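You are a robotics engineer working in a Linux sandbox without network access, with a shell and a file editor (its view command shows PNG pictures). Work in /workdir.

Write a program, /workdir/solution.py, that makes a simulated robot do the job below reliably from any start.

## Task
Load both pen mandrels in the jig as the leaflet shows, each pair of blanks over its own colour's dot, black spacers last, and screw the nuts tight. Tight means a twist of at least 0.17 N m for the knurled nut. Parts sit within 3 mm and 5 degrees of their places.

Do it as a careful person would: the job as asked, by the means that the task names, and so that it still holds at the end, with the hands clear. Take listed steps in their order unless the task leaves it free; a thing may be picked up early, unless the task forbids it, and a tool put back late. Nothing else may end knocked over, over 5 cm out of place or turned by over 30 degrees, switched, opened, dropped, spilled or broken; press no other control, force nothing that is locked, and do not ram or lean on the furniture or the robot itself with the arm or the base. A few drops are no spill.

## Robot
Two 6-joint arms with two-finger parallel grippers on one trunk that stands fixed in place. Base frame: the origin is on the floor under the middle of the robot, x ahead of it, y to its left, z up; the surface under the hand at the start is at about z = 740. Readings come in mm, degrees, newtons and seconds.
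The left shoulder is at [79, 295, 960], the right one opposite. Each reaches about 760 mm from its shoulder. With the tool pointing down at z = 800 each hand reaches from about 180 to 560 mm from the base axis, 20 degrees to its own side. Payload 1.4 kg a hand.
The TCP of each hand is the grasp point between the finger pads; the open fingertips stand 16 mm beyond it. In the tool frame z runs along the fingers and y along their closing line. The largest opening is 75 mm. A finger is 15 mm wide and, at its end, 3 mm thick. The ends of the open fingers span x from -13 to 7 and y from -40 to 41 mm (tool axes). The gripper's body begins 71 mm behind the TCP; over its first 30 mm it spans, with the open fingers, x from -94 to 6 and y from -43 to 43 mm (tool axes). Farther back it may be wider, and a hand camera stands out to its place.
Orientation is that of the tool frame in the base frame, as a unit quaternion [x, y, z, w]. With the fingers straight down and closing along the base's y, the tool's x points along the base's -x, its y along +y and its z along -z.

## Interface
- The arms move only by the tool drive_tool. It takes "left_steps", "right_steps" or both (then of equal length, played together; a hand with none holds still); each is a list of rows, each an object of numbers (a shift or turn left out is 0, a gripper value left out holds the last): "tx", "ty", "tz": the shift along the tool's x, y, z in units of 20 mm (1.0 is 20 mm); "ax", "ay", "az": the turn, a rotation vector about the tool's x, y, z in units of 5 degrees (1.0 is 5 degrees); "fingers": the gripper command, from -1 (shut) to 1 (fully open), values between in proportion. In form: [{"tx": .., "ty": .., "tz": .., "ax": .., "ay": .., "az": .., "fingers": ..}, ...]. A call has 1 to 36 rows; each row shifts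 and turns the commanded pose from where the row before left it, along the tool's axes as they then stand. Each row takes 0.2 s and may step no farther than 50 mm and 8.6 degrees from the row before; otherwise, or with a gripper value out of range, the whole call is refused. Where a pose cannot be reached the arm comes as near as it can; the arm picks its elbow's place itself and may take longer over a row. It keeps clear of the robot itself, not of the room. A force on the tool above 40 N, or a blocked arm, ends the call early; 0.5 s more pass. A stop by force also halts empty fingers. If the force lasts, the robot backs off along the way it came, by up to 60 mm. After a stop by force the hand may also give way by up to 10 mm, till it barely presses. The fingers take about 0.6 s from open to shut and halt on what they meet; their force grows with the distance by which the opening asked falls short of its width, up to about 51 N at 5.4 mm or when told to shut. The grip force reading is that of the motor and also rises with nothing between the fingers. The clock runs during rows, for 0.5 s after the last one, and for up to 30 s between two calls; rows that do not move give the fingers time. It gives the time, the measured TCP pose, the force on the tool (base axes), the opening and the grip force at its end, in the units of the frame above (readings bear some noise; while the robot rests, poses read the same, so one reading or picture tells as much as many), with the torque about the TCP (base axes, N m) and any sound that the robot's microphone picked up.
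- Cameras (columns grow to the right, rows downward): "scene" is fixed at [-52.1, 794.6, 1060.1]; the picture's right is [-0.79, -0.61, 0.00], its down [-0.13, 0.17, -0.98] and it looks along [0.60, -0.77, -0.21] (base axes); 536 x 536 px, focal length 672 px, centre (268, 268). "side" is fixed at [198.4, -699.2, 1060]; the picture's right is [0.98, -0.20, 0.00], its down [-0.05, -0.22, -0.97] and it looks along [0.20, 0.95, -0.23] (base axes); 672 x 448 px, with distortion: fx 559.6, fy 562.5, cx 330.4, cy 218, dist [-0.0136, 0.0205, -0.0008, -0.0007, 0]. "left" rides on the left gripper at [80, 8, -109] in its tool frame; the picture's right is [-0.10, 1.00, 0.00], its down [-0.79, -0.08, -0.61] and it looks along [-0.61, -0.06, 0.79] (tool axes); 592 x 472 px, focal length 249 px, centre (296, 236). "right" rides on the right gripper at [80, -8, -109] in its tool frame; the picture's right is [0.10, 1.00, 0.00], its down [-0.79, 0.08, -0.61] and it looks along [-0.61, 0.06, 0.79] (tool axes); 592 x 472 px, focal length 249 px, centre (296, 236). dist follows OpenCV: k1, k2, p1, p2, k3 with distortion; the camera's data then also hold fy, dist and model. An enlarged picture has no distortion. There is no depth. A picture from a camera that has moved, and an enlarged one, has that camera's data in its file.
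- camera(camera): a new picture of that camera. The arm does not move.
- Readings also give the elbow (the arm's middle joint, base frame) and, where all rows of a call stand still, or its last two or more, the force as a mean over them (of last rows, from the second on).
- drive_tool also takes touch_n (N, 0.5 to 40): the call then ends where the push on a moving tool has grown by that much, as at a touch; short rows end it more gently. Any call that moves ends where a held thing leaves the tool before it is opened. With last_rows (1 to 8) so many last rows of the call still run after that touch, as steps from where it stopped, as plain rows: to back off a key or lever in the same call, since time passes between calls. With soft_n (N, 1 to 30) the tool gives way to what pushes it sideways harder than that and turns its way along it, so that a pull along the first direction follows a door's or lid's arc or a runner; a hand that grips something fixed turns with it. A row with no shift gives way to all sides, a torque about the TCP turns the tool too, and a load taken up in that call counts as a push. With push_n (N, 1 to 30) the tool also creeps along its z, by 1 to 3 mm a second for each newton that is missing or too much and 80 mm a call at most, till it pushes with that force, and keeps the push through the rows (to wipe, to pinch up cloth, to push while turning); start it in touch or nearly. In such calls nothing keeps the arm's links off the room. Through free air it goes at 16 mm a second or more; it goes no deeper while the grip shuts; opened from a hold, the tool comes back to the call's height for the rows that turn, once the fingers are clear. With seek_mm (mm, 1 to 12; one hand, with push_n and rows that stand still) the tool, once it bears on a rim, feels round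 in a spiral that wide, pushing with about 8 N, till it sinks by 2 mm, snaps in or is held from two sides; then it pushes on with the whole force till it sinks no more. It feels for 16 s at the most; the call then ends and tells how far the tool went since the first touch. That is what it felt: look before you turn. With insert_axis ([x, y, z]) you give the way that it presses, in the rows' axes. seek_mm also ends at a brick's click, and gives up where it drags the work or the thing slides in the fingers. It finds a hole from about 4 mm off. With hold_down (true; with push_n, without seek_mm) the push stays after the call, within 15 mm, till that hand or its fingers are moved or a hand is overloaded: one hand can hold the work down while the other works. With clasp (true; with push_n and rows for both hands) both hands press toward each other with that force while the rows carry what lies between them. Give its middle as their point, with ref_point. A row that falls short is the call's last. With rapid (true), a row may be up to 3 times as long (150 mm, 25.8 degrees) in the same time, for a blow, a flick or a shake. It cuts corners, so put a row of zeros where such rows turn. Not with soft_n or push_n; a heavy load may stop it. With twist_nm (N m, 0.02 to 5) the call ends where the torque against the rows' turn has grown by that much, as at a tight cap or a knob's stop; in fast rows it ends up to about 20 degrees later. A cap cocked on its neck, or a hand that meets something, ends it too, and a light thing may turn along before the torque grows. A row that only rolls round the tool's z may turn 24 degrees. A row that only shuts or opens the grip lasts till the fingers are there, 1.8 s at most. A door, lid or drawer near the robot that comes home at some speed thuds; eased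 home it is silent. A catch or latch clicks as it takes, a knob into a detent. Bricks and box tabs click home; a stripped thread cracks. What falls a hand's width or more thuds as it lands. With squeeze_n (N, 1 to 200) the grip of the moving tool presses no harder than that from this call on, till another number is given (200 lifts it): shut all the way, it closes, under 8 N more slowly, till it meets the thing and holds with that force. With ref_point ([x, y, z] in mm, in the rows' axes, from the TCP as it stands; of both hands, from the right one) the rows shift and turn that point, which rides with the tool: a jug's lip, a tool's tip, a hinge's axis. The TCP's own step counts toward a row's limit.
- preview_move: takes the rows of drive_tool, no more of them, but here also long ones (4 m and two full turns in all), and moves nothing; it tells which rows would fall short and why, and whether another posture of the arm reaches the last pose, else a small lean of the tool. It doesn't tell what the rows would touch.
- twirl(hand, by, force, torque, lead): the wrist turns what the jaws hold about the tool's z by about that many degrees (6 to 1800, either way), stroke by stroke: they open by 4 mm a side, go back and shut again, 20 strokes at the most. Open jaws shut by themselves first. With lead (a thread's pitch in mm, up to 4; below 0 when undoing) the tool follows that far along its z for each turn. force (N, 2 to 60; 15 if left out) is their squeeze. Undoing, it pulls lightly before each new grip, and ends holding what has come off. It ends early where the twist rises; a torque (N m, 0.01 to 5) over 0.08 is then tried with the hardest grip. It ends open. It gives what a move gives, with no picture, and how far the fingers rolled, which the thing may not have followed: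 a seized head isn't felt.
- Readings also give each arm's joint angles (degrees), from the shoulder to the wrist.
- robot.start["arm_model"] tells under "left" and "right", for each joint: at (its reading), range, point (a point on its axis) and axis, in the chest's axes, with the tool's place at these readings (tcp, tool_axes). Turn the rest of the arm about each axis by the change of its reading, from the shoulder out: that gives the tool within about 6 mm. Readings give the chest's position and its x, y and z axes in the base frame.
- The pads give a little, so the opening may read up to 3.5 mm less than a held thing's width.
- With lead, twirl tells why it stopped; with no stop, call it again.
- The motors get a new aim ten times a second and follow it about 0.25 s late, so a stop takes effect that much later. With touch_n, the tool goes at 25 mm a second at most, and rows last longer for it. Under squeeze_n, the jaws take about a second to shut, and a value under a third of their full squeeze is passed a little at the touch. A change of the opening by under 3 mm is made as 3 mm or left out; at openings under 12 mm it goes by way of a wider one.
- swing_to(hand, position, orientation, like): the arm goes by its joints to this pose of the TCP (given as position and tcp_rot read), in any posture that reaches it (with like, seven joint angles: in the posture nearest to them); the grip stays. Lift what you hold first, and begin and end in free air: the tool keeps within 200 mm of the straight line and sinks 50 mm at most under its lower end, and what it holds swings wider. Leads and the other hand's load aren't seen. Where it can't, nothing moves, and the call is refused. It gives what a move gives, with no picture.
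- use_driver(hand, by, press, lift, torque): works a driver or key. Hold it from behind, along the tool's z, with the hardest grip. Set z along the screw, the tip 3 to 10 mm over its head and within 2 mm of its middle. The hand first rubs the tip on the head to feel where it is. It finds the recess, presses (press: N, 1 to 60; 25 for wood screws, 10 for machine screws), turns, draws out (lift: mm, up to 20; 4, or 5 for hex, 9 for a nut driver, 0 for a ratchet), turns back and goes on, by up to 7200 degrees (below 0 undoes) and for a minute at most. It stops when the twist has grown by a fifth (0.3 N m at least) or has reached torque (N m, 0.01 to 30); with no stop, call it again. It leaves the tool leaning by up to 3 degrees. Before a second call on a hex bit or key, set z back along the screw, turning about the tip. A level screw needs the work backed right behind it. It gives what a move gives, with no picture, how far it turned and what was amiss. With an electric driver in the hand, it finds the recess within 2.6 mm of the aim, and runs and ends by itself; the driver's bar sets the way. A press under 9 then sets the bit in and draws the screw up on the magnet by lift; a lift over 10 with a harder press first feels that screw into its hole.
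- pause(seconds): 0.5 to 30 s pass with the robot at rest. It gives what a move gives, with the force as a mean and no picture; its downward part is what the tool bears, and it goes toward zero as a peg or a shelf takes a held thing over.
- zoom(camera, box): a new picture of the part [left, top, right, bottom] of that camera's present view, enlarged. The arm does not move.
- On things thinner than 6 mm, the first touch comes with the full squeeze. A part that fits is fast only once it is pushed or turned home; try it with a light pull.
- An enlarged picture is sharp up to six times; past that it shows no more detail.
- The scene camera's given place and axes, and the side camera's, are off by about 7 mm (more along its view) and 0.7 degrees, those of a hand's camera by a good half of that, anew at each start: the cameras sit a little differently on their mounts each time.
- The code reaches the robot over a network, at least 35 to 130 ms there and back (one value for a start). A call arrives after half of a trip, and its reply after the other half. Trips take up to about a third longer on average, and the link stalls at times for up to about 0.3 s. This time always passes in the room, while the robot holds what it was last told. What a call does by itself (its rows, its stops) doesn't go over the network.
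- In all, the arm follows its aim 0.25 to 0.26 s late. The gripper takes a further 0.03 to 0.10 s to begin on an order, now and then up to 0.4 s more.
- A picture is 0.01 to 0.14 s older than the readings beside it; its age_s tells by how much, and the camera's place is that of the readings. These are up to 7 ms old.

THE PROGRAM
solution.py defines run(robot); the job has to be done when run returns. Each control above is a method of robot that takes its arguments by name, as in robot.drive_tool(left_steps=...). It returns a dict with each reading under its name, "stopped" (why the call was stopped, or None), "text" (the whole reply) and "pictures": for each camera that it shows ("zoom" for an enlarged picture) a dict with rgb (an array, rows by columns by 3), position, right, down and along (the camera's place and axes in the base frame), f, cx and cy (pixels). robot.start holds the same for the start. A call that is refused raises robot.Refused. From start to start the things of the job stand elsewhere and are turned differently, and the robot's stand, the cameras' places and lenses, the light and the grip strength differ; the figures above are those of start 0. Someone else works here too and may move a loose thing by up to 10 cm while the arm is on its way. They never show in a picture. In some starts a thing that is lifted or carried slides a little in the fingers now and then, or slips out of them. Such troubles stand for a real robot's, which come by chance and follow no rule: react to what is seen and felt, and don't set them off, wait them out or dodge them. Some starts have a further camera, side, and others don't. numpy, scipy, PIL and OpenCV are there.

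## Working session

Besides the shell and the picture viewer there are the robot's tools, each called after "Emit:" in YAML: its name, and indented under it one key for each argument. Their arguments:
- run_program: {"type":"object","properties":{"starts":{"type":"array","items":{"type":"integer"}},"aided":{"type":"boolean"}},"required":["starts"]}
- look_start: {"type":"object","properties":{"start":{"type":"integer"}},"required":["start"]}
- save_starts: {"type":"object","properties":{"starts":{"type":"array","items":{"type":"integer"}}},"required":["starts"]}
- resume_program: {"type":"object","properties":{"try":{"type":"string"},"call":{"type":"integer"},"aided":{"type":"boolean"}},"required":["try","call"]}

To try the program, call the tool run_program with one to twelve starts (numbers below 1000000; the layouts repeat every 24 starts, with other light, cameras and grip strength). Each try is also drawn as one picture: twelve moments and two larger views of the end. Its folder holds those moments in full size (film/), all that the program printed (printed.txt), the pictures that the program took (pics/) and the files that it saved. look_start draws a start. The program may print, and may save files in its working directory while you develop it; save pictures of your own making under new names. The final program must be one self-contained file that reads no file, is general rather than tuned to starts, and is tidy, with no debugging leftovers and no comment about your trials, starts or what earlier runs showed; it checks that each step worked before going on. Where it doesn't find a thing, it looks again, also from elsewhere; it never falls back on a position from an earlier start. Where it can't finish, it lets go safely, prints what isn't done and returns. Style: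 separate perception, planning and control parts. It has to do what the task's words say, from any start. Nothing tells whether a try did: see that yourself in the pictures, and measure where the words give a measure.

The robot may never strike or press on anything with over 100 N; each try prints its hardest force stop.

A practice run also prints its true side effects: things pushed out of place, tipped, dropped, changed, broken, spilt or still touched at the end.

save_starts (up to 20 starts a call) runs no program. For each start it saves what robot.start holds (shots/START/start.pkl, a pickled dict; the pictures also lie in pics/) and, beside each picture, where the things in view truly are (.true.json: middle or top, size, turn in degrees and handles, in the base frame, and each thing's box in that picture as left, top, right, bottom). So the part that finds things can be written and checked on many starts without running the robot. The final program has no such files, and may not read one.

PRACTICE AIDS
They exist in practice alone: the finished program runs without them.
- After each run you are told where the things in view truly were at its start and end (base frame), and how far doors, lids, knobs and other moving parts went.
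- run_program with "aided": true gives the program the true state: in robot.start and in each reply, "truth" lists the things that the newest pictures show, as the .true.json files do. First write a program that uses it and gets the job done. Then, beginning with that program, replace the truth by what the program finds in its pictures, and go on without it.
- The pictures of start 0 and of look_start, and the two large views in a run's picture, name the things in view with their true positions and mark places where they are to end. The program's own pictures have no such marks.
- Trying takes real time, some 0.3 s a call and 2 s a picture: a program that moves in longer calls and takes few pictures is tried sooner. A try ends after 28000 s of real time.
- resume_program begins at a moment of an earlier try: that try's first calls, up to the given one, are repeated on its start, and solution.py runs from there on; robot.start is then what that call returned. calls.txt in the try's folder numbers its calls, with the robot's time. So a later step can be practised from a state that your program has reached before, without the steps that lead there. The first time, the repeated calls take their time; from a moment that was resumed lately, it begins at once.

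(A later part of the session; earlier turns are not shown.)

```bash
cd /workdir && cat src/c_calibration.py && cat src/d_planning.py
```

```text
# ======================================================================================
# Calibration: where the arms truly are, from what their cameras see
# ======================================================================================

JOINTS = [0, 1, 3, 4, 5, 6]
LINK_MASSES = np.array([0.0, 1.3, 1.0, 0.4, 0.4, 0.7])
TURN_WEIGHT = np.array([1, 1, 1, 3.5, 3.5, 3.5])        # weighs mm against degrees
FINGERTIP = np.array([5.0, 39.0, 14.0])                 # as the camera sees it, in the open hand

# An arm's errors: joint offsets, sag per N m, gear play, the pose of its foot and of its camera.
OFFSET, SAG, PLAY, FOOT, MOUNT = (slice(6 * k, 6 * k + 6) for k in range(5))
USUAL_ERRORS = np.array([0, 0, 0, 0, 0, 0,
                         0, 0.04, 0, 0.28, 0.6, 0,
                         -0.15, -0.04, 0, -0.03, -0.07, -0.05,
                         0, 0, 0, 0, -0.8, 0,
                         0, 0, 0, 0, 0, 0])
ERROR_SPREAD = np.array([0.8, 0.8, 1, 3, 2.5, 3.5,
                         0.001, 0.03, 0.12, 0.3, 0.5, 0.1,
                         0.02, 0.03, 0.03, 0.04, 0.04, 0.04,
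                         3, 3, 5, 0.4, 0.6, 0.3,
                         3.5, 3.5, 3.5, 0.3, 0.3, 0.3])


class Chain:
    """An arm's kinematics, as its motors read it and as it truly stands."""

    def __init__(self, start, side):
        model = start["arm_model"][side]
        chest = pose_of(start["chest position"], np.transpose(start["chest axes"]))
        self.zero, limits, points, hinges = (np.array(model[key], float)[JOINTS]
                                             for key in ("at", "range", "point", "axis"))
        self.limits = limits + [4, -4]
        self.limits[2, 0] = 24                           # keeps the elbow bent
        self.points, self.hinges = carried(chest, points), unit(hinges @ chest[:3, :3].T)
        self.tool = chest @ pose_of(model["tcp"], turned(turn_of(np.transpose(model["tool_axes"]))))
        self.lens = View(start["pictures"][side])
        self.read_mount = np.linalg.inv(self.tool) @ self.lens.pose
        self.twists = np.zeros((6, 4, 4))
        self.twists[:, :3, :3] = np.cross(np.eye(3), self.hinges[:, None])
        self.twists[:, :3, 3] = np.cross(self.points, self.hinges)
        p = self.points
        self.mass_points = np.array([p[0], (p[1] + p[2]) / 2, (p[2] + p[3]) / 2, p[4], p[5],
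                                     carried(self.tool, np.array([[-35.0, 0, -100]]))[0]])
        self.errors = USUAL_ERRORS.copy()

    def read_links(self, joints):
        """How each link has moved from where the arm's model gives it."""
        angle = np.radians(joints - self.zero)[..., None, None]
        links = np.eye(4) + np.sin(angle) * self.twists + (1 - np.cos(angle)) * (self.twists @ self.twists)
        for i in range(1, 6):
            links[..., i, :, :] = links[..., i - 1, :, :] @ links[..., i, :, :]
        return links

    @staticmethod
    def riding(links, points, weight=1.0):
        """One point on each link, or with weight 0 one direction."""
        return (links[..., :3, :3] @ points[..., None])[..., 0] + weight * links[..., :3, 3]

    def loads(self, joints):
        """The torque of the arm's weight on each joint."""
        links = self.read_links(joints)
        outward = np.triu(np.ones((6, 6))) * LINK_MASSES
        moments = (outward @ self.riding(links, self.mass_points)
                   - outward.sum(1)[:, None] * self.riding(links, self.points))
        return (np.cross(moments, -9.81e-3 * UP) * self.riding(links, self.hinges, 0)).sum(-1)

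    def links(self, joints, play=0.0, errors=None):
        errors = self.errors if errors is None else errors
        true = joints + errors[..., OFFSET] + errors[..., SAG] * self.loads(joints) + errors[..., PLAY] * play
        lean = turned(errors[..., FOOT][..., 3:])
        foot = pose_of(errors[..., FOOT][..., :3] + self.points[0] - lean @ self.points[0], lean)
        return foot[..., None, :, :] @ self.read_links(true)

    def read_pose(self, joints):
        return self.read_links(joints)[..., 5, :, :] @ self.tool

    def pose(self, joints, play=0.0, errors=None):
        return self.links(joints, play, errors)[..., 5, :, :] @ self.tool

    def mount(self, errors=None):
        shift, turn = np.split((self.errors if errors is None else errors)[..., MOUNT], 2, -1)
        return self.read_mount @ pose_of(shift, turned(turn))

    def jacobian(self, links, point=(0, 0, 0)):
        """Shift of a point of the tool, and its turn, for a degree of each joint."""
        hinges = self.riding(links, self.hinges, 0)
        arms = carried(links[..., 5, :, :] @ self.tool, np.array([point], float)) - self.riding(links, self.points)
        return np.swapaxes(np.concatenate([np.radians(np.cross(hinges, arms)), hinges], -1), -1, -2)

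    def solve(self, goals, near=None, rounds=14):
        """Joint readings that put the true tool at the goals, and which of them get there."""
        joints = np.zeros(goals.shape[:-2] + (6,)) + (self.guess(goals) if near is None else near)
        for _ in range(rounds):
            links = self.links(joints)
            miss = difference(goals, links[..., 5, :, :] @ self.tool) * TURN_WEIGHT
            if np.abs(miss).max() < 0.01:
                break
            slope = self.jacobian(links) * TURN_WEIGHT[:, None]
            across = np.swapaxes(slope, -1, -2)
            step = np.linalg.solve(across @ slope + 0.01 * np.eye(6), across @ miss[..., None])[..., 0]
            step /= np.maximum(1, np.abs(step).max(-1, keepdims=True) / 25)
            joints = np.clip(joints + step, *self.limits.T)
        return joints, np.abs(miss).max(-1) < 0.2

    def guess(self, goals):
        wrists = carried(goals, np.array([[-43.0, 0, -165]]))[..., 0, :]
        swing = wrap(bearing(wrists - self.points[0]) - bearing(self.points[3] - self.points[0]))
        joints = np.zeros(swing.shape + (6,)) + [0, 25, 95, 20, 90, 0]
        joints[..., 0] = self.zero[0] + swing * self.hinges[0, 2]
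        return joints

    def joints_at(self, pose, joints, trust):
        """Joint readings, made finer by a read pose whose six figures are good to trust."""
        slope = self.jacobian(self.read_links(joints)) / np.c_[trust]
        miss = difference(pose, self.read_pose(joints)) / trust
        return joints + np.linalg.solve(slope.T @ slope + np.eye(6) / 0.1 ** 2, slope.T @ miss)


@dataclass(eq=False)
class Shot:
    """A wide view from a hand, with the parts found in it as (kind, pixel, score, yaw)."""
    chain: Chain
    joints: np.ndarray
    play: np.ndarray
    view: View
    sightings: list

    def place_camera(self):
        self.view.pose = self.chain.pose(self.joints, self.play) @ self.chain.mount()

    def part(self, index):
        kind, pixel, score, yaw = self.sightings[index]
        half = PARTS[kind][1] / 2
        return Body(kind, self.view.at_height(pixel, TABLE + half) - half * UP, yawed(yaw), score)


def align(shot, known):
    """Turn a shot's camera so that the parts it sees fall on those known before."""
    seen = [shot.part(i) for i in range(len(shot.sightings))]
    if not seen or not known:
        return
    rays, goals = (unit(np.array([part.middle for part in parts]) - shot.view.eye) for parts in (seen, known))
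    alike = np.array([[a.kind == b.kind for b in known] for a in seen])
    turns = np.stack(np.meshgrid(*[np.arange(-10.0, 10.1)] * 3), -1).reshape(-1, 3)
    apart = 2 - 2 * (rays @ np.swapaxes(turned(turns), 1, 2)) @ goals.T
    merit = (alike * np.exp(-apart / np.radians(1.6) ** 2)).max(2).sum(1) - (turns ** 2).sum(1) / 150
    if merit.max() > 1.8:
        shot.view.pose = pose_of(shot.view.eye, turned(turns[merit.argmax()]) @ shot.view.axes)


def gather(shots, tolerance):
    """Group the sightings by the part that they show: (part, [(shot, index), ...])."""
    groups = []
    for shot in shots:
        for index in range(len(shot.sightings)):
            part = shot.part(index)
            apart = [level_distance(part.at, other.at) if other.kind == part.kind and members[-1][0] is not shot
                     else np.inf for other, members in groups]
            if min(apart, default=np.inf) < tolerance:
                other, members = groups[int(np.argmin(apart))]
                members.append((shot, index))
                other.at = other.at + (part.at - other.at) / len(members)
                other.score += part.score
            else:
                groups.append((part, [(shot, index)]))
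    return groups


def adjust(chains, shots, groups, fingertips):
    """Fit the arms' errors to the sightings; returns the median miss in pixels."""
    groups = [group for group in groups if len(group[1]) > 1]
    seen = [(shots.index(shot), k, *shot.sightings[i][1]) for k, (_, members) in enumerate(groups)
            for shot, i in members]
    seen = np.array(seen).reshape(-1, 4)
    which, mark = seen[:, :2].astype(int).T
    size = len(USUAL_ERRORS)
    middles = [part.middle for part, _ in groups]
    usual = np.concatenate([USUAL_ERRORS] * len(chains) + middles)
    spread = np.concatenate([ERROR_SPREAD] * len(chains) + [[50, 50, 0.2]] * len(groups))
    values = np.concatenate([chain.errors for chain in chains] + middles)

    def pixels(cameras, points, view):
        local = ((points - cameras[..., :3, 3])[..., None, :] @ cameras[..., :3, :3])[..., 0, :]
        return view.centre + view.focal * local[..., :2] / local[..., 2:]

    def misses(trials):
        points, found = trials[:, size * len(chains):].reshape(len(trials), -1, 3), []
        for k, chain in enumerate(chains):
            own = [i for i, shot in enumerate(shots) if shot.chain is chain]
            if not own:
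                continue
            errors, view, rows = trials[:, None, size * k:size * (k + 1)], shots[own[0]].view, np.isin(which, own)
            joints, play = np.array([shots[i].joints for i in own]), np.array([shots[i].play for i in own])
            cameras = (chain.pose(joints, play, errors) @ chain.mount(errors))[:, np.searchsorted(own, which[rows])]
            found.append(pixels(cameras, points[:, mark[rows]], view) - seen[rows, 2:])
            if fingertips.get(chain) is not None:
                found.append(pixels(chain.mount(errors), FINGERTIP * [[1, -1, 1], [1, 1, 1]], view)
                             - fingertips[chain])
        return np.concatenate(found, 1)

    miss = np.zeros((0, 2))
    for scale in (40, 20, 8, 4, 2, 2):
        trials = misses(values + np.vstack([np.zeros(len(values)), np.diag(spread * 1e-3)]))
        miss, slope = trials[0], (trials[1:] - trials[0]).reshape(len(values), -1) * 1e3
        trust = np.repeat(1 / (1 + (miss ** 2).sum(1) / scale ** 2), 2)
        values = values - spread * np.linalg.solve((slope * trust) @ slope.T + np.eye(len(values)),
                                                   (slope * trust) @ miss.ravel() + (values - usual) / spread)
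    for k, chain in enumerate(chains):
        chain.errors = values[size * k:size * (k + 1)]
    for shot in shots:
        shot.place_camera()
    return float(np.median(np.linalg.norm(miss, axis=1))) if len(miss) else np.inf

# ======================================================================================
# Planning
# ======================================================================================

FAR = 60.0                                               # clearances count up to this


def finger_balls():
    """Balls (x, y, z, radius) that fill one finger; y counts from its inner face."""
    balls = []
    for z in (14, 10.5, 6, 0.5, -6, -14, -23, -34, -46, -58):
        radius = (3 + 0.36 * (16 - z)) / 2
        low, high = z - 20.5 + 1.4 * radius, 6.5 - radius
        balls += [(x, radius, z, radius) for x in np.linspace(low, high, int((high - low) / radius / 1.6) + 2)]
    return np.array(balls)


FINGER_BALLS = finger_balls()
HAND_BALLS = np.array([(x, y, -86, 17) for x in (-80, -56, -32, -8) for y in (-36, -12, 12, 36)]
                      + [(-43, 0, z, 35) for z in (-115, -145, -175)]
                      + [(x, 0, -125, 12) for x in (5, 25, 45, 65)])
CAMERA_BALL = np.array([0, 0, -10, 22.0])                # in the camera's axes


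def prisms(body):
    """Rounded prisms (half x, half y, rounding, low, high) that bound a body."""
    if body.kind == "jig":
        return [(*JIG_HALF, 0, 0, JIG_HEIGHT), (*JIG_FOOT, 0, 0, FOOT_HEIGHT)]
    if body.kind == "rack":
        return [(*RACK_HALF, 0, 0, RACK_HEIGHT), (*RACK_FOOT, 0, 0, FOOT_HEIGHT)]
    if body.kind == "mandrel":
        return [(0, 0, SHANK_RADIUS, 0, SHANK), (0, 0, COLLAR_FLAT * 1.15, SHANK, COLLAR_TOP),
                (0, 0, ROD_RADIUS, COLLAR_TOP, MANDREL)]
    radius, height = PARTS[body.kind]
    return [(radius, radius, 0, 0, height) if body.kind in BLANKS else (0, 0, radius, 0, height)]


def block(low, high):
    """An upright box as a solid."""
    return pose_of(np.add(low, high) / 2, np.eye(3)), np.subtract(high, low) / 2, 0.0


def solids_of(body):
    return [(pose_of(body.point([0, 0, (low + high) / 2]), body.axes), np.array([x, y, (high - low) / 2]), rounding)
            for x, y, rounding, low, high in prisms(body)]


def balls_of(body):
    """Balls that cover a body, in the frame that it is posed in."""
    balls = []
    for x, y, rounding, low, high in prisms(body):
        radius = np.hypot(x, y) + rounding
        inset = min(radius, (high - low) / 2)
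        for z in np.linspace(low + inset, high - inset, int((high - low) / (radius + 6)) + 1):
            balls.append((*body.point([0, 0, z]), radius))
    return np.array(balls)


def hulls_of(body):
    """Sets of points whose hulls cover a body."""
    return [body.point(np.vstack([arc(np.hypot(x, y) + rounding + 1, z, 12)[:, :3] for z in (low - 0.5, high + 0.5)]))
            for x, y, rounding, low, high in prisms(body)]


def distances(points, solids):
    """From each point to the nearest solid."""
    flat = points.reshape(-1, 3)
    nearest = np.full(len(flat), 2 * FAR)
    columns = np.ascontiguousarray(flat.T)
    for pose, half, rounding in solids:
        bounds = np.abs(pose[:3, :3]) @ (half + [rounding, rounding, 0]) + 1.5 * FAR
        near = np.flatnonzero((np.abs(columns - pose[:3, 3:]) < bounds[:, None]).all(0))
        x, y, z = np.abs(pose[:3, :3].T @ (columns[:, near] - pose[:3, 3:])) - half[:, None]
        side = np.hypot(np.maximum(x, 0), np.maximum(y, 0)) + np.minimum(np.maximum(x, y), 0) - rounding
        gap = np.hypot(np.maximum(side, 0), np.maximum(z, 0)) + np.minimum(np.maximum(side, z), 0)
        nearest[near] = np.minimum(nearest[near], gap)
    return nearest.reshape(points.shape[:-1])


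class World:
    """What is known to be on the table."""
    STAND = [block((-200, -420, 770), (160, 420, 850))]
    UNSEEN = [block((AREA[0][0], -1000, TABLE), (1200, 1000, TABLE + RACK_SEAT + MANDREL + 5))]

    def __init__(self):
        self.bodies, self.jig, self.clutter = [], None, list(self.UNSEEN)

    def solids(self, without=()):
        return self.STAND + self.clutter + [solid for body in self.bodies if body not in without
                                            for solid in solids_of(body)]

    def of_kind(self, *kinds):
        return [body for body in self.bodies if body.kind in kinds]


def arm_balls(chain, joints, gap, load=None):
    """Centres and radii of balls that cover forearm, hand and load."""
    links = chain.links(joints)
    fingers = FINGER_BALLS + [0, gap / 2, 0, 0]
    camera = [*carried(chain.mount(), CAMERA_BALL[None, :3])[0], CAMERA_BALL[3]]
    balls = np.vstack([fingers, fingers * [1, -1, 1, 1], HAND_BALLS, camera] + ([balls_of(load)] if load else []))
    elbow, wrist, knuckle, palm = np.moveaxis(chain.riding(links, chain.points)[..., 2:, :], -2, 0)
    limb = [wrist + share * (elbow - wrist) for share in (0, 0.17, 0.34, 0.5)] + [knuckle + (knuckle - palm) / 3]
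    centres = carried(links[..., 5, :, :] @ chain.tool, balls[:, :3])
    return np.concatenate([centres, np.stack(limb, -2)], -2), np.r_[balls[:, 3], [46] * len(limb)]


def clearance(chain, joints, solids, gap, load=None, table=True):
    """How far the arm, with this opening and load, stays from the solids and from the table."""
    centres, radii = arm_balls(chain, joints, gap, load)
    room = distances(centres, solids) - radii
    above = centres[..., 2] - radii - TABLE
    above[..., :0 if table else 2 * len(FINGER_BALLS)] = FAR
    return np.minimum(np.minimum(room, above).min(-1), FAR)


# ---- Ways through free air -------------------------------------------------------------

LEVERS = np.array([9.0, 9.0, 7.0, 4.5, 3.5, 2.5])        # mm that a degree of each joint may move the hand


def span(a, b):
    return np.linalg.norm((a - b) * LEVERS, axis=-1)


def route(chain, start, goal, solids, gap, load=None, margin=22.0):
    """Joint poses from start to goal that keep the margin, or as much of it as their ends allow."""
    ends = clearance(chain, np.array([start, goal]), solids, gap, load)
    places = chain.pose(np.array([start, goal]))[:, :3, 3]

    def free(joints):
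        away = np.linalg.norm(chain.pose(joints)[:, None, :3, 3] - places, axis=-1)
        return clearance(chain, joints, solids, gap, load) >= np.minimum(margin, (ends - 1.5 + 0.08 * away).min(1))

    def passable(a, b):
        return free(np.linspace(a, b, int(span(a, b) / 14) + 3)[1:-1]).all()

    if passable(start, goal):
        return [start, goal]
    random = np.random.default_rng(0)
    for count in (150, 500):
        share = np.clip(random.uniform(-0.5, 1.5, (count, 1)), 0, 1)
        scatter = random.normal(size=(count, 6)) * random.uniform(3, 30, (count, 1)) * [0.5, 1, 1, 1, 0.7, 0.5]
        nodes = np.clip(start + share * (goal - start) + scatter + np.abs(scatter[:, 1:2]) * [0, -0.5, 0, 0, 0, 0],
                        *chain.limits.T)
        nodes = np.vstack([start, goal, nodes[clearance(chain, nodes, solids, gap, load) > margin]])
        costs, checked = span(nodes[:, None], nodes) + 40, set()
        for _ in range(count):
            before = dijkstra(costs, indices=1, return_predecessors=True)[1]
            if before[0] < 0:
                break
            way = [0]
            while way[-1] != 1:
                way.append(before[way[-1]])
            for a, b in zip(way, way[1:]):
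                if (a, b) not in checked and not passable(nodes[a], nodes[b]):
                    costs[a, b] = costs[b, a] = 0
                    break
                checked.add((a, b))
            else:
                return list(nodes[way])
    return None


def paced(way, step):
    """Joint poses along a way, at most step apart, easing in and out."""
    lengths = np.r_[0, np.cumsum([max(span(a, b), np.abs(a - b).sum() * step / 7.5) for a, b in zip(way, way[1:])])]
    marks = [0.0]
    while marks[-1] < lengths[-1] or len(marks) < 2:
        corner = np.abs(lengths - marks[-1]).min()
        marks.append(min(lengths[-1], marks[-1] + min(step, step / 3 + corner / 2)))
    return np.stack([np.interp(marks[1:], lengths, column) for column in np.transpose(way)], -1)


# ---- Places to look from ---------------------------------------------------------------

def in_sight(chain, joints, points, solids):
    """How well each pose's wide view would show each point, from 0 to 1."""
    cameras = chain.pose(joints) @ chain.mount()
    rays = points - cameras[:, None, :3, 3]
    local, length = rays @ cameras[:, :3, :3], np.linalg.norm(rays, axis=-1)
    across, down = np.moveaxis(local[..., :2] / np.maximum(local[..., 2:], 1), -1, 0)
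    quality = ((np.abs(across) < 1.08) & (down > -0.86) & (down < -0.2)
               & (rays[..., 2] < -0.42 * length)) * np.clip((620 - length) / 200, 0, 1)
    rows, columns = np.nonzero(quality)
    toward = rays[rows, columns] / rays[rows, columns][:, 2:]
    for rise in (12, 32, 55):
        quality[rows, columns] *= distances(points[columns] + rise * toward, solids) > 4
    return quality


def viewpoints(chain, world, count, lowest, tilts, random):
    """Random poses in free air, with the hand no lower than lowest and leaning within tilts."""
    azimuth, reach = random.uniform(-85, 85, count), random.uniform(230, 600, count)
    places = chain.points[0] * [1, 1, 0] + heading(azimuth) * reach[:, None]
    places[:, 2] = random.uniform(lowest, 1060, count)
    axes = tool_axes(azimuth + random.normal(0, 22, count), random.uniform(*tilts, count),
                     random.normal(0, 1, count) * random.choice([10, 50], count))
    joints, reached = chain.solve(pose_of(places, axes), rounds=10)
    joints = joints[reached]
    return joints[clearance(chain, joints, world.solids(), FULL_GAP) > 28]


# ---- Grips and transfers ---------------------------------------------------------------

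AZIMUTHS = np.arange(0.0, 360.0, 10.0)
STAND_OFF = 45.0                                         # from where the hand comes to a rod, and leaves it
JAW_ROOM = 6.0                                           # between each open finger and the thing


@dataclass(frozen=True)
class Grip:
    """The tool leans by tilt from a thing's axis; its point pinch lies on that axis at height."""
    tilt: float
    height: float
    pinch: tuple
    cost: float = 0.0

    def tool(self, azimuth):
        """The tool's pose in the thing's axes."""
        axes = tool_axes(azimuth, self.tilt)
        return pose_of(self.height * UP - axes @ self.pinch, axes)


def grips_for(body):
    if body.kind == "mandrel":
        return [Grip(tilt, height, (-1, 0, 3), abs(tilt - 62) / 10 + (height - 105) / 40)
                for tilt in (57, 62, 68, 75) for height in (105, 135)]
    if body.kind in BLANKS:
        return [Grip(tilt, height, (0, 0, 7), abs(tilt - 48) / 8 + abs(height - 30) / 10)
                for tilt, height in ((30, 30), (37, 30), (43, 30), (48, 30), (52, 38), (43, 38), (57, 42))]
    lift = 1.5 if body.kind == "spacer" else 0.0
    return [Grip(tilt, 8.2 + lift, (1.5, 0, 12), abs(tilt - 45) / 8) for tilt in (25, 32, 39, 45, 49)]


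def width_of(body):
    return 2 * (ROD_RADIUS if body.kind == "mandrel" else PARTS[body.kind][0])


def forward(poses):
    """The level direction in which the fingers point."""
    return unit(np.cross(poses[..., :3, 1], UP))


def stance_costs(chain, poses, stages, solids, gap):
    """What it costs to work at each tool pose, by way of stages (back, up, least room); inf if barred."""
    costs, rows = np.zeros(poses.shape[:-2]), np.ones(poses.shape[:-2], bool)
    joints = chain.guess(poses)
    for back, up, least in stages:
        joints[rows], reached = chain.solve(shifted(poses[rows], up * UP - back * forward(poses[rows])), joints[rows], 10)
        rows[rows] = reached
        if not rows.any():
            break
        room = clearance(chain, joints[rows], solids, gap, table=False)
        slack = np.minimum(joints[rows] - chain.limits[:, 0], chain.limits[:, 1] - joints[rows]).min(-1)
        costs[rows] += 6 / np.clip(room - least + 1, 0.1, 14) + 3 / (np.minimum(slack, 15) + 1)
        rows[rows] = (room > least) & (slack > 1)
        if not rows.any():
            break
    stretch = np.maximum(level_distance(poses[..., :3, 3], chain.points[0]) - 500, 0) / 90
    return np.where(rows, costs + (np.abs(joints[..., 4] - 90) / 45) ** 2 + stretch ** 2, np.inf)


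def hidden_share(chain, poses, body, solids):
    """How much of a part the solids hide from the camera at each tool pose."""
    eyes = (poses @ chain.mount())[..., None, :3, 3]
    radius, height = PARTS[body.kind]
    marks = body.point(np.vstack([arc(radius, z, 4)[:, :3] for z in (1, height / 2, height)]))
    shares = np.linspace(0.05, 0.85, 18)[:, None, None, None, None]
    return (distances(marks + shares * (eyes - marks), solids) < 2).any(0).mean(-1)


def hover_height(body, grip):
    """How far above its grip the hand first stops."""
    return body.height - grip.height + 22


def pick_costs(chain, world, body, grips, without=()):
    """Costs of taking a body up, or of putting it down, by grip and azimuth."""
    solids, costs = world.solids((body, *without)), np.full((len(grips), len(AZIMUTHS)), np.inf)
    columns = AZIMUTHS % (90 if body.kind in BLANKS else 10) == 0
    poses = body.pose @ np.array([grip.tool(AZIMUTHS[columns]) for grip in grips])
    if body.kind == "mandrel":
        stages, hidden = ((0, 0, 8), (STAND_OFF, 0, 8), (0, RACK_HEIGHT, 8)), 0.0
    else:
        high = np.array([hover_height(body, grip) for grip in grips])
        stages = ((0, 0, 3), (0, high.max() / 2, 3), (0, high.max(), 9))
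        hidden = hidden_share(chain, shifted(poses, high[:, None, None] * UP), body, solids)
        hidden = np.where(hidden > 0.3, np.inf, 10 * hidden) + 2 * hidden_share(chain, poses, body, solids)
    costs[:, columns] = stance_costs(chain, poses, stages, solids, width_of(body) + 2 * JAW_ROOM) + hidden
    return costs + np.c_[[grip.cost for grip in grips]]


def fit_costs(chain, world, body, grips, stack):
    """Costs of fitting a body at its place in the jig, by grip and by azimuth from the jig's x."""
    poses = pose_of(stack.entry(body), world.jig.axes) @ np.array([grip.tool(AZIMUTHS) for grip in grips])
    depth = min(stack.entry(body)[2] - stack.seat(body)[2], 80)
    solids = world.solids((body, *stack.bodies))
    stages = ((0, 12, 10), (0, -depth / 2, 8), (0, -depth, 6), (STAND_OFF, -depth, 8))
    costs = stance_costs(chain, poses, stages, solids, width_of(body) + 2 * JAW_ROOM)
    if body.kind in BLANKS:
        costs += 6 * (AZIMUTHS % 90 > 0) + np.abs(wrap(AZIMUTHS, 90)) / 10
    return costs


def feeling_round(radius):
    """Level offsets to try in turn: none at first, then round a circle."""
    return [np.zeros(3), *(radius * heading(np.array([180.0, 0, 90, 270, 135, 315, 45, 225])))]


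def free_depth(arm, pose, most, world):
    """How far the hand can sink from a pose, with a rod between its fingers."""
    depths = np.arange(most, 0, -2.0)[::-1]
    joints, reached = arm.chain.solve(shifted(pose, -np.outer(depths, UP)), arm.joints)
    free = reached & (clearance(arm.chain, joints, world.solids(), arm.gap + 8) > 3.5)
    return depths[np.cumprod(free) > 0].max(initial=0.0)


class Stack:
    """One socket of the jig and what stands in it, from the mandrel up."""

    def __init__(self, jig, side):
        self.colour, self.bodies = jig.colours[side > 0], []
        self.socket = jig.point([0, side * SOCKET_OFFSET, JIG_HEIGHT])

    def shift(self, change):
        for body in self.bodies:
            body.at = body.at + change

    def entry(self, body):
        """Where the body's lower face meets the socket or the rod."""
        return self.bodies[0].top if self.bodies and body.kind != "mandrel" else self.socket

    def seat(self, body):
        if body.kind == "mandrel":
            return self.socket - (SHANK + SOCKET_DEPTH) * UP
        return self.bodies[0].point([0, 0, COLLAR_TOP + sum(part.height for part in self.bodies[1:])])


@dataclass(eq=False)
class Transfer:
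    """One arm takes a body with a grip and brings it to a stack, or to a spot on the table."""
    arm: object
    body: Body
    grip: Grip
    taking: float                                        # azimuths, in the body's and in the goal's axes
    leaving: float
    goal: object
    cost: float


def best_transfer(arm, body, grips, taking, leaving, goal):
    """The cheapest pairing of the costs of taking a body and of leaving it."""
    costs = taking[:, :, None] + leaving[:, None, :]
    if body.kind == "mandrel":                           # its hexagon has to meet the socket's
        costs = costs + np.where((AZIMUTHS[:, None] - AZIMUTHS - HEX_TURN) % 60 == 0, 0, np.inf)
    grip, first, second = np.unravel_index(costs.argmin(), costs.shape)
    return Transfer(arm, body, grips[grip], AZIMUTHS[first], AZIMUTHS[second], goal, costs.min())


def direct_transfer(arms, world, bodies, stack, without=()):
    """The best way to bring one of the bodies to the stack in one go; None if there is none."""
    options = []
    for arm, body in product(arms, bodies):
        grips = grips_for(body)
        taking = pick_costs(arm.chain, world, body, grips, without)
        if np.isfinite(taking).any():
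            options.append(best_transfer(arm, body, grips, taking, fit_costs(arm.chain, world, body, grips, stack), stack))
    return min((option for option in options if option.cost < np.inf), key=lambda option: option.cost, default=None)
```

```bash
cd /workdir && cat src/e_control.py src/f_survey.py src/g_skills.py
```

```text
# ======================================================================================
# Control
# ======================================================================================

# Degrees by which each joint trails its aim: without load, for each N m of load, and to one side.
FRICTION = np.array([0.43, 0.65, 1.15, 0.9, 0.85, 0.85])
LOAD_FRICTION = np.array([0, 0.095, 0, 0.25, 0, 0])
BIAS = np.array([0.0, -0.4, -0.1, 0.0, 0.0, 0.0])
COMPLIANCE = np.array([0, 0.6, 0.7, 5, 5, 5])             # degrees for each N m that a held thing adds
STICTION = np.array([0.3, 0.5, 0.3, 0.3, 0.3, 0.3])
TAP_GAIN = np.array([0.36, 0.3, 0.38, 0.38, 0.38, 0.38])   # how far a joint follows a tap of one row
GEAR_PLAY = 0.15


class Arm:
    """One arm with its hand and camera."""

    def __init__(self, robot, side, world):
        self.robot, self.side, self.world = robot, side, world
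        self.chain = Chain(robot.start, side)
        self.play, self.joints, self.load = np.zeros(6), self.chain.zero, None
        self.stiction = np.array([STICTION] * 2)         # downward and upward, as last felt
        self.drift = np.zeros(6)                         # by how much moves have lately missed
        self.read(robot.start)
        self.aim = self.joints
        self.command = self.chain.read_pose(self.joints)

    # ---- Readings

    def read(self, reply):
        self.reply = reply
        pose = pose_of(self.reading("position"), Rotation.from_quat(self.reading("tcp_rot")).as_matrix())
        self.moved_to(self.chain.joints_at(pose, self.reading("joint angles")[JOINTS], [0.05] * 3 + [0.1] * 3))

    def reading(self, name):
        return np.array(self.reply[f"{self.side}_{name}"], float)

    def moved_to(self, joints):
        self.play = np.clip(self.play + (joints - self.joints) / GEAR_PLAY, -1, 1)
        self.joints = joints

    gap = property(lambda self: float(self.reading("finger_gap")))
    pose = property(lambda self: self.chain.pose(self.joints, self.play))
    held = property(lambda self: self.load.posed(self.pose @ self.load.pose))

    def view(self, box):
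        """An enlarged picture, with the camera where it truly is."""
        view = View(self.robot.zoom(camera=self.side, box=[int(edge) for edge in box])["pictures"]["zoom"])
        tool = view.pose @ np.linalg.inv(self.chain.read_mount)
        self.moved_to(self.chain.joints_at(tool, self.joints, [0.05] * 3 + [0.01] * 3))
        view.pose = self.pose @ self.chain.mount()
        return view

    def wide_view(self):
        """The half of the picture that the hand leaves free, at twice the size."""
        width, height = self.frame.size // 2
        left, right = self.view((0, 0, width, height)), self.view((width, 0, 2 * width, height))
        gain = np.median((left.rgb[:, -1] + 1.0) / (right.rgb[:, 0] + 1.0), 0)
        halves = [left.rgb / np.maximum(gain, 1), right.rgb * np.minimum(gain, 1)]
        left.rgb, left.pose = np.hstack(halves).round().astype(np.uint8), right.pose
        return left

    def close_view(self, points, border=8.0):
        """An enlarged picture of these points, with a border in mm."""
        frame = self.frame
        pixels = frame.project(points)
        reach = np.ptp(pixels, axis=0) / 2 + border * frame.focal / frame.depth(points).min()
        half = frame.size / 2 * np.clip((2 * reach / frame.size).max(), 1 / 6, 1)
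        middle = np.clip((pixels.min(0) + pixels.max(0)) / 2, half, frame.size - half)
        return self.view(np.r_[middle - half, middle + half].round())

    @property
    def frame(self):
        """The camera as it now stands, without a new picture."""
        view = copy(self.chain.lens)
        view.pose = self.pose @ self.chain.mount()
        return view

    # ---- Moves

    def rows_to(self, aim):
        """The rows that take the commanded pose to these joint aims."""
        goal, rows = self.chain.read_pose(aim), []
        shift, turn = np.split(difference(goal, self.command), 2)
        count = int(max(np.linalg.norm(shift) / 49, np.linalg.norm(turn) / 8.5)) + 1
        for _ in range(count):
            values = np.r_[shift @ self.command[:3, :3] / 20, turn @ self.command[:3, :3] / 5] / count
            rows.append(dict(zip(("tx", "ty", "tz", "ax", "ay", "az"), values.tolist())))
            self.command = pose_of(self.command[:3, 3] + shift / count, turned(turn / count) @ self.command[:3, :3])
        self.command, self.aim = goal, aim
        self.moved_to(np.clip(self.joints, aim - 3.5 * FRICTION, aim + 3.5 * FRICTION))
        return rows

    def drive(self, aims, **options):
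        """Go through joint aims, a row each."""
        self.send([row for aim in aims for row in self.rows_to(aim)], **options)

    def send(self, rows, **options):
        for first in range(0, len(rows), 36):
            self.read(self.robot.drive_tool(**{f"{self.side}_steps": rows[first:first + 36]}, **options))
            stopped = self.reply["stopped"] or any("out of reach" in key for key in self.reply) and "out of reach"
            if stopped:
                self.rebase()
                raise Trouble(f"the {self.side} arm was stopped: {stopped}")

    def rebase(self):
        """Make the commanded pose the one where the arm stands."""
        self.aim, self.command = self.joints, self.chain.read_pose(self.joints)
        try:
            self.read(self.robot.swing_to(hand=self.side, position=self.command[:3, 3].tolist(),
                                          orientation=Rotation.from_matrix(self.command[:3, :3]).as_quat().tolist()))
        except self.robot.Refused:
            pass

    def friction(self, joints):
        return FRICTION + LOAD_FRICTION * np.abs(self.chain.loads(joints))

    def bias(self, joints):
        """The middle of the friction's band: the aim that leaves each joint free of it."""
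        if self.load is None:
            return BIAS + self.drift
        lifts = np.degrees(self.chain.jacobian(self.chain.links(joints), self.load.middle)[..., 2, :]) / 1000
        return BIAS + self.drift + COMPLIANCE * WEIGHTS[self.load.kind] * lifts

    def glide(self, way, rest=2, **options):
        """Go through joint poses, a row each, with aims that lead them by the friction."""
        way = np.vstack([way] + [way[-1]] * rest)
        leads = [np.clip((self.aim - self.bias(self.joints) - self.joints) / self.friction(self.joints), -1, 1)]
        for step in np.diff(way, axis=0, prepend=[self.joints]):
            leads.append(np.clip(leads[-1] + step / 0.15, -1, 1))
        self.drive(way + self.bias(way) + leads[1:] * self.friction(way), **options)

    def tap(self, wanted):
        """Move the joints by small angles: a short, strong aim breaks their friction."""
        before, way = self.joints, np.sign(wanted)
        index = (way > 0).astype(int), np.arange(6)
        middle = before + self.bias(before)
        kick = way * (self.friction(before) + self.stiction[index]) + wanted / TAP_GAIN
        self.drive([middle, middle + kick, middle + wanted, middle + wanted], rapid=True)
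        short = (np.abs(wanted) - (self.joints - before) * way) * np.abs(way)
        stuck = (short > 0.85 * np.abs(wanted)) & (way != 0)
        self.stiction[index] = np.clip(self.stiction[index] + 0.1 * stuck + np.clip(short, -0.25, 0.1) / 2, -0.3, 1.5)

    def miss(self, goal, point=(0, 0, 0)):
        """The shift of a point of the tool, and the turn, that would take the tool to the goal."""
        offset = pose_of(point, np.eye(3))
        return difference(goal @ offset, self.pose @ offset)

    def settle(self, goal, level, upright, turn=1.0, point=(0, 0, 0), tries=16):
        """Bring the tool within these tolerances of the goal; tells whether that was reached."""
        allowed = np.array([level, level, upright, turn, turn, turn])
        for _ in range(tries):
            miss = self.miss(goal, point) / allowed
            if np.linalg.norm(miss) < 1:
                return True
            slope = self.chain.jacobian(self.chain.links(self.joints), point) / allowed[:, None]
            effects = np.linalg.norm(slope, axis=0)
            wanted = np.linalg.solve(slope.T @ slope + np.diag(0.03 * effects ** 2 + 0.3), slope.T @ miss)
            if np.abs(wanted).max() > 1.0:
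                self.follow([self.reach(goal)], 12)
            else:
                worth = np.abs(wanted) * effects
                self.tap(np.clip(wanted, -0.5, 0.5) * (worth > min(0.3, worth.max() / 2)))
        return np.linalg.norm(self.miss(goal, point) / allowed) < 1

    def follow(self, way, step=45.0, rest=2):
        self.glide(paced([self.joints, *way], step), rest)

    def straight(self, *goals, step=9.0, **options):
        """Move the tool along straight lines through these poses."""
        pose, poses = self.pose, []
        for goal in goals:
            change = difference(goal, pose)
            count = int(np.linalg.norm(change * TURN_WEIGHT) / step) + 2
            shares = np.linspace(0, 1, count + 1)[1:, None]
            poses += list(pose_of(pose[:3, 3] + shares * change[:3], turned(shares * change[3:]) @ pose[:3, :3]))
            pose = goal
        way, reached = self.chain.solve(np.array(poses), self.joints)
        if not reached.all():
            raise Trouble(f"the {self.side} arm can't go straight to its goal")
        self.glide(way, **options)

    def nod(self, depth):
        """Lower the hand by the shoulder alone, so that no other joint strays."""
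        rise = self.chain.jacobian(self.chain.links(self.joints))[2, 1]
        self.glide(self.joints + np.outer(np.linspace(0.2, 1, 5), [0, -depth / rise, 0, 0, 0, 0]))

    def travel(self, goal, without=()):
        way = route(self.chain, self.joints, goal, self.world.solids(without), self.gap, self.load)
        if way is None:
            raise Trouble(f"the {self.side} arm has no free way")
        moving = np.abs(goal - way[-2]) > 1.5
        self.follow(way[1:])
        self.drift += 0.2 * np.clip(goal - self.joints, -1, 1) * moving

    def reach(self, pose):
        """Joint readings for a pose near the present one, or else in the usual posture."""
        for near in (self.joints, None)[::1 if level_distance(pose[:3, 3], self.pose[:3, 3]) < 100 else -1]:
            joints, reached = self.chain.solve(pose, near)
            if reached:
                return joints
        raise Trouble(f"the {self.side} arm can't reach its goal")

    def rise(self):
        """From the start, straight up to over the tallest thing."""
        place = self.pose[:3, 3] * [1, 1, 0] + (TABLE + 312) * UP
        axes = tool_axes(bearing(place - self.chain.points[0]), 22)
        self.follow([self.chain.solve(pose_of(place, axes), self.joints)[0]])

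    def park(self):
        """Out of the other arm's way."""
        outward = np.sign(self.chain.points[0, 1]) * 60
        place = self.chain.points[0] * [1, 1, 0] + 290 * heading(outward) + (TABLE + 315) * UP
        goal = self.chain.solve(pose_of(place, tool_axes(outward, 20)))[0]
        if span(goal, self.joints) > 60:
            self.travel(goal)

    # ---- Fingers

    def open(self, gap=FULL_GAP):
        self.load = None
        self.send([{"fingers": 2 * min(gap / FULL_GAP, 1.0) - 1}, {}])

    def shut(self, force):
        self.send([{"fingers": -1.0}, {}], squeeze_n=force)

class Survey:
    """Looks over the table with both hands, calibrates the arms and maps what it finds."""

    def __init__(self, arms, world):
        self.arms, self.world = arms, world
        self.shots, self.fingertips = [], {}
        self.random = np.random.default_rng(0)
        cells = np.stack(np.meshgrid(*[np.arange(*ends, 30) for ends in AREA], [TABLE + 6]), -1).reshape(-1, 3)
        self.cells = cells[np.min([level_distance(cells, arm.chain.points[0]) for arm in arms], 0) < 700]
        self.unseen = np.ones(len(self.cells))

    def take_turn(self, arm):
        for other in self.arms:
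            if other is not arm:
                other.park()

    def shoot(self, arm):
        view = arm.wide_view()
        sightings = [(part.kind, view.project(part.middle), part.score, part.yaw) for part in find_parts(view, 0.52)]
        view.forget()
        self.unseen *= 1 - 0.75 * in_sight(arm.chain, arm.joints[None], self.cells, self.screens())[0]
        return Shot(arm.chain, arm.joints, arm.play, view, sightings)

    def screens(self):
        return [solid for body in self.world.of_kind("jig", "rack") for solid in solids_of(body)]

    def learn(self, arm):
        """Take a shot and let it correct the calibration."""
        shot = self.shoot(arm)
        align(shot, [part for part, _ in gather(self.shots, 16)])
        self.shots.append(shot)
        self.calibrate(22)

    def calibrate(self, tolerance):
        return adjust([arm.chain for arm in self.arms], self.shots, gather(self.shots, tolerance), self.fingertips)

    def interest(self):
        """What a look at each cell is worth: most where it is unseen and near to known parts."""
        known = np.array([part.at for part, _ in gather(self.shots, 16)] or [[400.0, 0, TABLE]])
        nearest = level_distance(self.cells[:, None], known).min(1)
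        return self.unseen * (0.15 + np.exp(-(nearest / 170) ** 2))

    def go_to_best(self, arm, poses, merit):
        for index in np.argsort(-merit)[:8]:
            way = route(arm.chain, arm.joints, poses[index], self.world.solids(), arm.gap, arm.load)
            if way:
                return arm.follow(way[1:], rest=4)
        raise Trouble(f"the {arm.side} arm finds no place to look from")

    def explore(self, arm, looks):
        """Look from above at the parts of the table that have been seen least."""
        self.take_turn(arm)
        poses = viewpoints(arm.chain, self.world, 900, TABLE + 295, (8, 38), self.random)
        sight = in_sight(arm.chain, poses, self.cells, self.screens())
        for _ in range(looks):
            marks = np.array([part.middle for part, _ in gather(self.shots, 16)]).reshape(-1, 3)
            overlap = np.minimum(in_sight(arm.chain, poses, marks, self.screens()).sum(1), 4) + 0.5
            self.go_to_best(arm, poses, sight @ self.interest() * overlap)
            self.learn(arm)

    def refine(self, arm, looks):
        """Look at the parts from postures like those of the work, each unlike those before."""
        self.take_turn(arm)
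        poses = viewpoints(arm.chain, self.world, 900, TABLE + 130, (20, 48), self.random)
        marks = np.array([part.middle for part, members in gather(self.shots, 12) if len(members) > 1])
        sight = np.minimum(in_sight(arm.chain, poses, marks, self.screens()).sum(1), 7)
        for _ in range(looks):
            before = np.array([shot.joints for shot in self.shots if shot.chain is arm.chain])
            self.go_to_best(arm, poses, sight * np.linalg.norm(poses[:, None] - before, axis=-1).min(1) ** 0.7)
            self.learn(arm)

    def see_fingertips(self, arm):
        views = [shot.view for shot in self.shots if shot.chain is arm.chain]
        own = copy(views[0])
        own.pose = arm.chain.mount()
        self.fingertips[arm.chain] = find_fingertips(views, own.project(FINGERTIP * [[1, -1, 1], [1, 1, 1]]))

    def map_fixtures(self):
        views = [shot.view for shot in self.shots]
        jig, rack = find_jig(views), find_mandrels(views)
        if jig and rack:
            self.world.jig, self.world.bodies = jig, [jig, *rack]
        return bool(jig and rack)

    def map_parts(self):
        """Put the best-seen parts of each kind on the map; tells whether all are there."""
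        views, parts = [shot.view for shot in self.shots], []
        for part, members in sorted(gather(self.shots, 10), key=lambda group: -group[0].score):
            if (sum(other.kind == part.kind for other in parts) < COUNTS[part.kind] and len(members) > 1
                    and all(level_distance(part.at, other.at) > 12 for other in parts)):
                parts.append(confirm(part, views, [3, 3, 0, 0, 0, 10 * (part.kind in BLANKS)], (3, 2, 2)))
        self.world.bodies = self.world.of_kind("jig", "rack", "mandrel") + parts
        return len(parts) == sum(COUNTS.values())

    def run(self):
        for arm in self.arms:
            arm.rise()
        for attempt in range(4):
            for arm in self.arms:
                self.explore(arm, 3 if attempt else 5)
            self.calibrate(14)
            if self.map_fixtures():
                break
        else:
            raise Trouble("the jig and the mandrels were not found")
        self.world.clutter = []
        self.map_parts()
        for arm in self.arms[::-1]:
            self.refine(arm, 5)
            self.see_fingertips(arm)
        for attempt in range(4):
            self.calibrate(10)
            if self.map_fixtures() and self.map_parts():
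                break
            for arm in self.arms:
                self.explore(arm, 2)

# ======================================================================================
# Skills
# ======================================================================================

SQUEEZE = {"mandrel": 200, "nut": 30}
USUAL_SQUEEZE = 22


def collar_of(mandrel, sunk=0.0):
    return replace(mandrel, feature=partial(collar_contour, sunk=sunk), pivot=60.0)


def tip_of(stack):
    bare = COLLAR_TOP + sum(part.height for part in stack.bodies[1:]) + 3
    return replace(stack.bodies[0], feature=partial(tip_contour, bare=max(bare, MANDREL - 40)), pivot=MANDREL - 6)


class Worker:
    """What one arm can do with the parts."""

    def __init__(self, arm, world):
        self.arm, self.world = arm, world

    # ---- Looking

    def look(self, body, radius, turning=(0, 0, 0), farther=0.03, least=0.55, held=False):
        """A close look at a body that lies within radius mm of where it is thought to be."""
        arm = self.arm
        view = arm.close_view(contour(body, arm.frame.eye)[0], radius)
        screens = [other for other in self.world.of_kind("mandrel", *PARTS) if level_distance(other.at, body.at) > 14
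                   and level_distance(other.at, view.eye) < level_distance(body.at, view.eye)]
        for screen in screens + [arm.held] if arm.load and not held else screens:
            for hull in hulls_of(screen):
                view.hide(hull)
        found = locate(body, view, radius, turning, farther)
        if found.score < least:
            raise Trouble(f"the {body.kind} is not seen where it should be")
        return Fix(found, unit(found.middle - view.eye), 1.0 if body.kind in PARTS or body.feature else 2.0)

    def look_at_load(self):
        """Correct where the held thing sits between the fingers."""
        arm = self.arm
        if not -4 < arm.gap - width_of(arm.load) < 2.5:
            raise Trouble(f"the {arm.load.kind} is not in the hand")
        fix = self.look(arm.held, 6, farther=0.0, least=0.4, held=True)
        found = combined([Fix(arm.held, fix.sight, 0.5), replace(fix, along=1.6)], 0.5)
        found = found.moved(np.cross(fix.sight, np.cross(fix.body.middle - found.middle, fix.sight)))
        arm.load = found.posed(np.linalg.inv(arm.pose) @ found.pose)

    def holding(self, pose):
        """The tool's pose that puts the held thing at this one."""
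        return pose @ np.linalg.inv(self.arm.load.pose)

    # ---- Taking

    def close_on(self, body):
        arm = self.arm
        arm.shut(SQUEEZE.get(body.kind, USUAL_SQUEEZE))
        if not -4 < arm.gap - width_of(body) < 2.5:
            raise Trouble(f"the fingers did not close on the {body.kind} as they should")
        load = body.posed(np.linalg.inv(arm.pose) @ body.pose)
        askew = wrap(bearing(load.axes[1]), 90) * (body.kind in BLANKS)
        arm.load = load.moved([0, -load.middle[1], 0], askew * load.axes[:, 2])

    def take_mandrel(self, mandrel, grip, azimuth):
        arm, tool = self.arm, grip.tool(azimuth)
        arm.open(30)
        arm.travel(arm.reach(shifted(mandrel.pose @ tool, -STAND_OFF * forward(mandrel.pose @ tool))))
        fixes = [self.look(collar_of(mandrel), 12, 6 * UP)]
        arm.straight(fixes[0].body.pose @ tool)
        found = combined(fixes + [self.look(fixes[0].body, 5, 3 * UP)])
        arm.settle(found.pose @ tool, 1.0, 2.5)
        self.close_on(found)
        self.world.bodies.remove(mandrel)
        arm.straight(shifted(arm.pose, (SHANK + 22) * UP))
        arm.load.feature, arm.load.pivot = shank_contour, 45.0
        self.look_at_load()

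    def take_part(self, part, grip, azimuth):
        arm, tool, hover = self.arm, grip.tool(azimuth), hover_height(part, grip) * UP
        turning = 4 * UP * (part.kind in BLANKS)
        arm.open(width_of(part) + 2 * JAW_ROOM)
        arm.travel(arm.reach(shifted(part.pose @ tool, hover)))
        fixes = [self.look(part, 9, turning)]
        found = combined([Fix(part, UP, 0.0), *fixes], 3.0)
        arm.settle(shifted(found.pose @ tool, hover), 2.0, 6.0, 2.0)
        arm.straight(shifted(found.pose @ tool, 2 * UP), step=7)
        for _ in range(2):
            arm.settle(found.pose @ tool, 1.6, 1.4, 1.5)
            with suppress(Trouble):                      # from this low, a neighbour may hide it
                fixes.append(self.look(found, 4, farther=0.0, least=0.45))
                found = combined(fixes)
            if np.linalg.norm(arm.miss(found.pose @ tool)[:3]) < 2.2:
                break
        self.close_on(found)
        self.world.bodies.remove(part)
        arm.straight(shifted(arm.pose, hover + 10 * UP))
        self.look_at_load()

    # ---- Fitting

    def upright_at(self, place, azimuth):
        """The pose of the held thing, upright at a place, with the fingers pointing along azimuth."""
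        own = np.linalg.inv(self.arm.load.pose)
        return pose_of(place, yawed(azimuth - bearing(forward(own))))

    def bring(self, pose, step=6.0):
        """Move the held thing straight to a pose; returns how far above it the thing stays."""
        self.arm.straight(self.holding(pose), step=step)
        return self.arm.held.at[2] - pose[2, 3]

    def let_go(self):
        arm = self.arm
        arm.open(width_of(arm.load) + 2 * JAW_ROOM + 2)
        arm.straight(shifted(arm.pose, -STAND_OFF * forward(arm.pose)))

    def find_socket(self, stack, tool):
        """Place a socket by looking past the held mandrel on both sides."""
        socket, ahead, fixes = Body("socket", stack.socket, self.world.jig.axes), forward(tool), []
        for side in (45, -45):
            self.arm.travel(self.arm.reach(shifted(tool, side * np.cross(UP, ahead) - 70 * ahead)))
            fixes.append(self.look(socket, 9))
        return combined(fixes)

    def insert_mandrel(self, stack, azimuth):
        arm, jig = self.arm, self.world.jig
        axes = self.upright_at(stack.socket, jig.yaw + azimuth)[:3, :3]
        axes = yawed(wrap(jig.yaw - bearing(axes[:, 0]), 60)) @ axes
        over = self.holding(pose_of(stack.socket + 18 * UP, axes))
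        socket = self.find_socket(stack, over)
        arm.travel(arm.reach(self.holding(pose_of(socket.at + 14 * UP, axes))))
        self.look_at_load()
        mouth = pose_of(socket.at, axes)
        for offset in feeling_round(2.5):
            arm.settle(self.holding(shifted(mouth, offset + 3 * UP)), 0.8, 3.0, point=arm.load.at)
            if self.bring(shifted(mouth, offset - 22 * UP)) < 6.5:
                break
            self.bring(shifted(mouth, offset + 4 * UP))
        else:
            raise Trouble("the mandrel does not enter the socket")
        depth = SHANK + SOCKET_DEPTH
        for twist in (0, 5, -5, 10, -10, 18, -18, 0):
            left = self.bring(pose_of(socket.at - (depth + 4) * UP, yawed(twist) @ axes))
            if left < 7.5:
                break
        self.let_go()
        mandrel = Body("mandrel", socket.at - depth * UP, jig.axes)
        stack.bodies.append(mandrel)
        self.world.bodies.append(mandrel)
        found = self.look(collar_of(mandrel, SOCKET_DEPTH + 2), 12, 3 * UP).body
        if found.at[2] - mandrel.at[2] > 4:
            raise Trouble("the mandrel stands too high in its socket")

    def engage(self, stack, azimuth):
        """Put the held part's bore over the rod's tip."""
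        arm, tip = self.arm, tip_of(stack)

        def over(rise, ahead=0.0):
            return self.holding(self.upright_at(tip.top + rise * UP + ahead * heading(azimuth), azimuth))

        arm.travel(arm.reach(over(30)))
        fixes = [self.look(tip, 8, least=0.3)]
        for ahead in (0.0, 0.0, -2.0, 2.0, -3.5, 3.5):
            tip = combined(fixes)
            arm.straight(over(8, ahead))
            self.look_at_load()
            for _ in range(4):
                fixes.append(self.look(tip, 3, least=0.3))
                tip = combined(fixes)
                miss = arm.miss(over(3, ahead), arm.load.at)
                if np.hypot(*miss[:2]) < 0.8 and abs(miss[2]) < 2:
                    break
                arm.settle(over(3, ahead), 0.5, 1.5, point=arm.load.at)
            stack.shift(tip.top - stack.bodies[0].top)
            arm.nod(12)
            print("   engage", ahead, miss[:3], arm.held.at - tip.top, np.array([(f.body.middle - tip.middle) @ f.sight for f in fixes]).round(1))
            if tip.top[2] - arm.held.at[2] > 4.5:
                return tip
            arm.nod(-14)
        raise Trouble(f"the {arm.load.kind} does not go onto the rod")

    def thread_part(self, stack, azimuth):
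        arm, azimuth = self.arm, self.world.jig.yaw + azimuth
        tip = self.engage(stack, azimuth)
        seat = stack.seat(arm.load)
        start = self.holding(self.upright_at(tip.top, azimuth))
        depth = free_depth(arm, start, tip.top[2] - seat[2] - 2, self.world)
        goal = shifted(start, -depth * UP)
        arm.straight(goal)
        print("   lowered", "%.0f of %.0f" % (depth, tip.top[2] - seat[2]), arm.miss(goal)[:3].round(1))
        part = replace(arm.held, at=seat, axes=self.upright_at(seat, azimuth)[:3, :3])
        self.let_go()
        self.look(part, 8, 6 * UP * (part.kind in BLANKS), least=0.0)
        stack.bodies.append(part)
        self.world.bodies.append(part)
```

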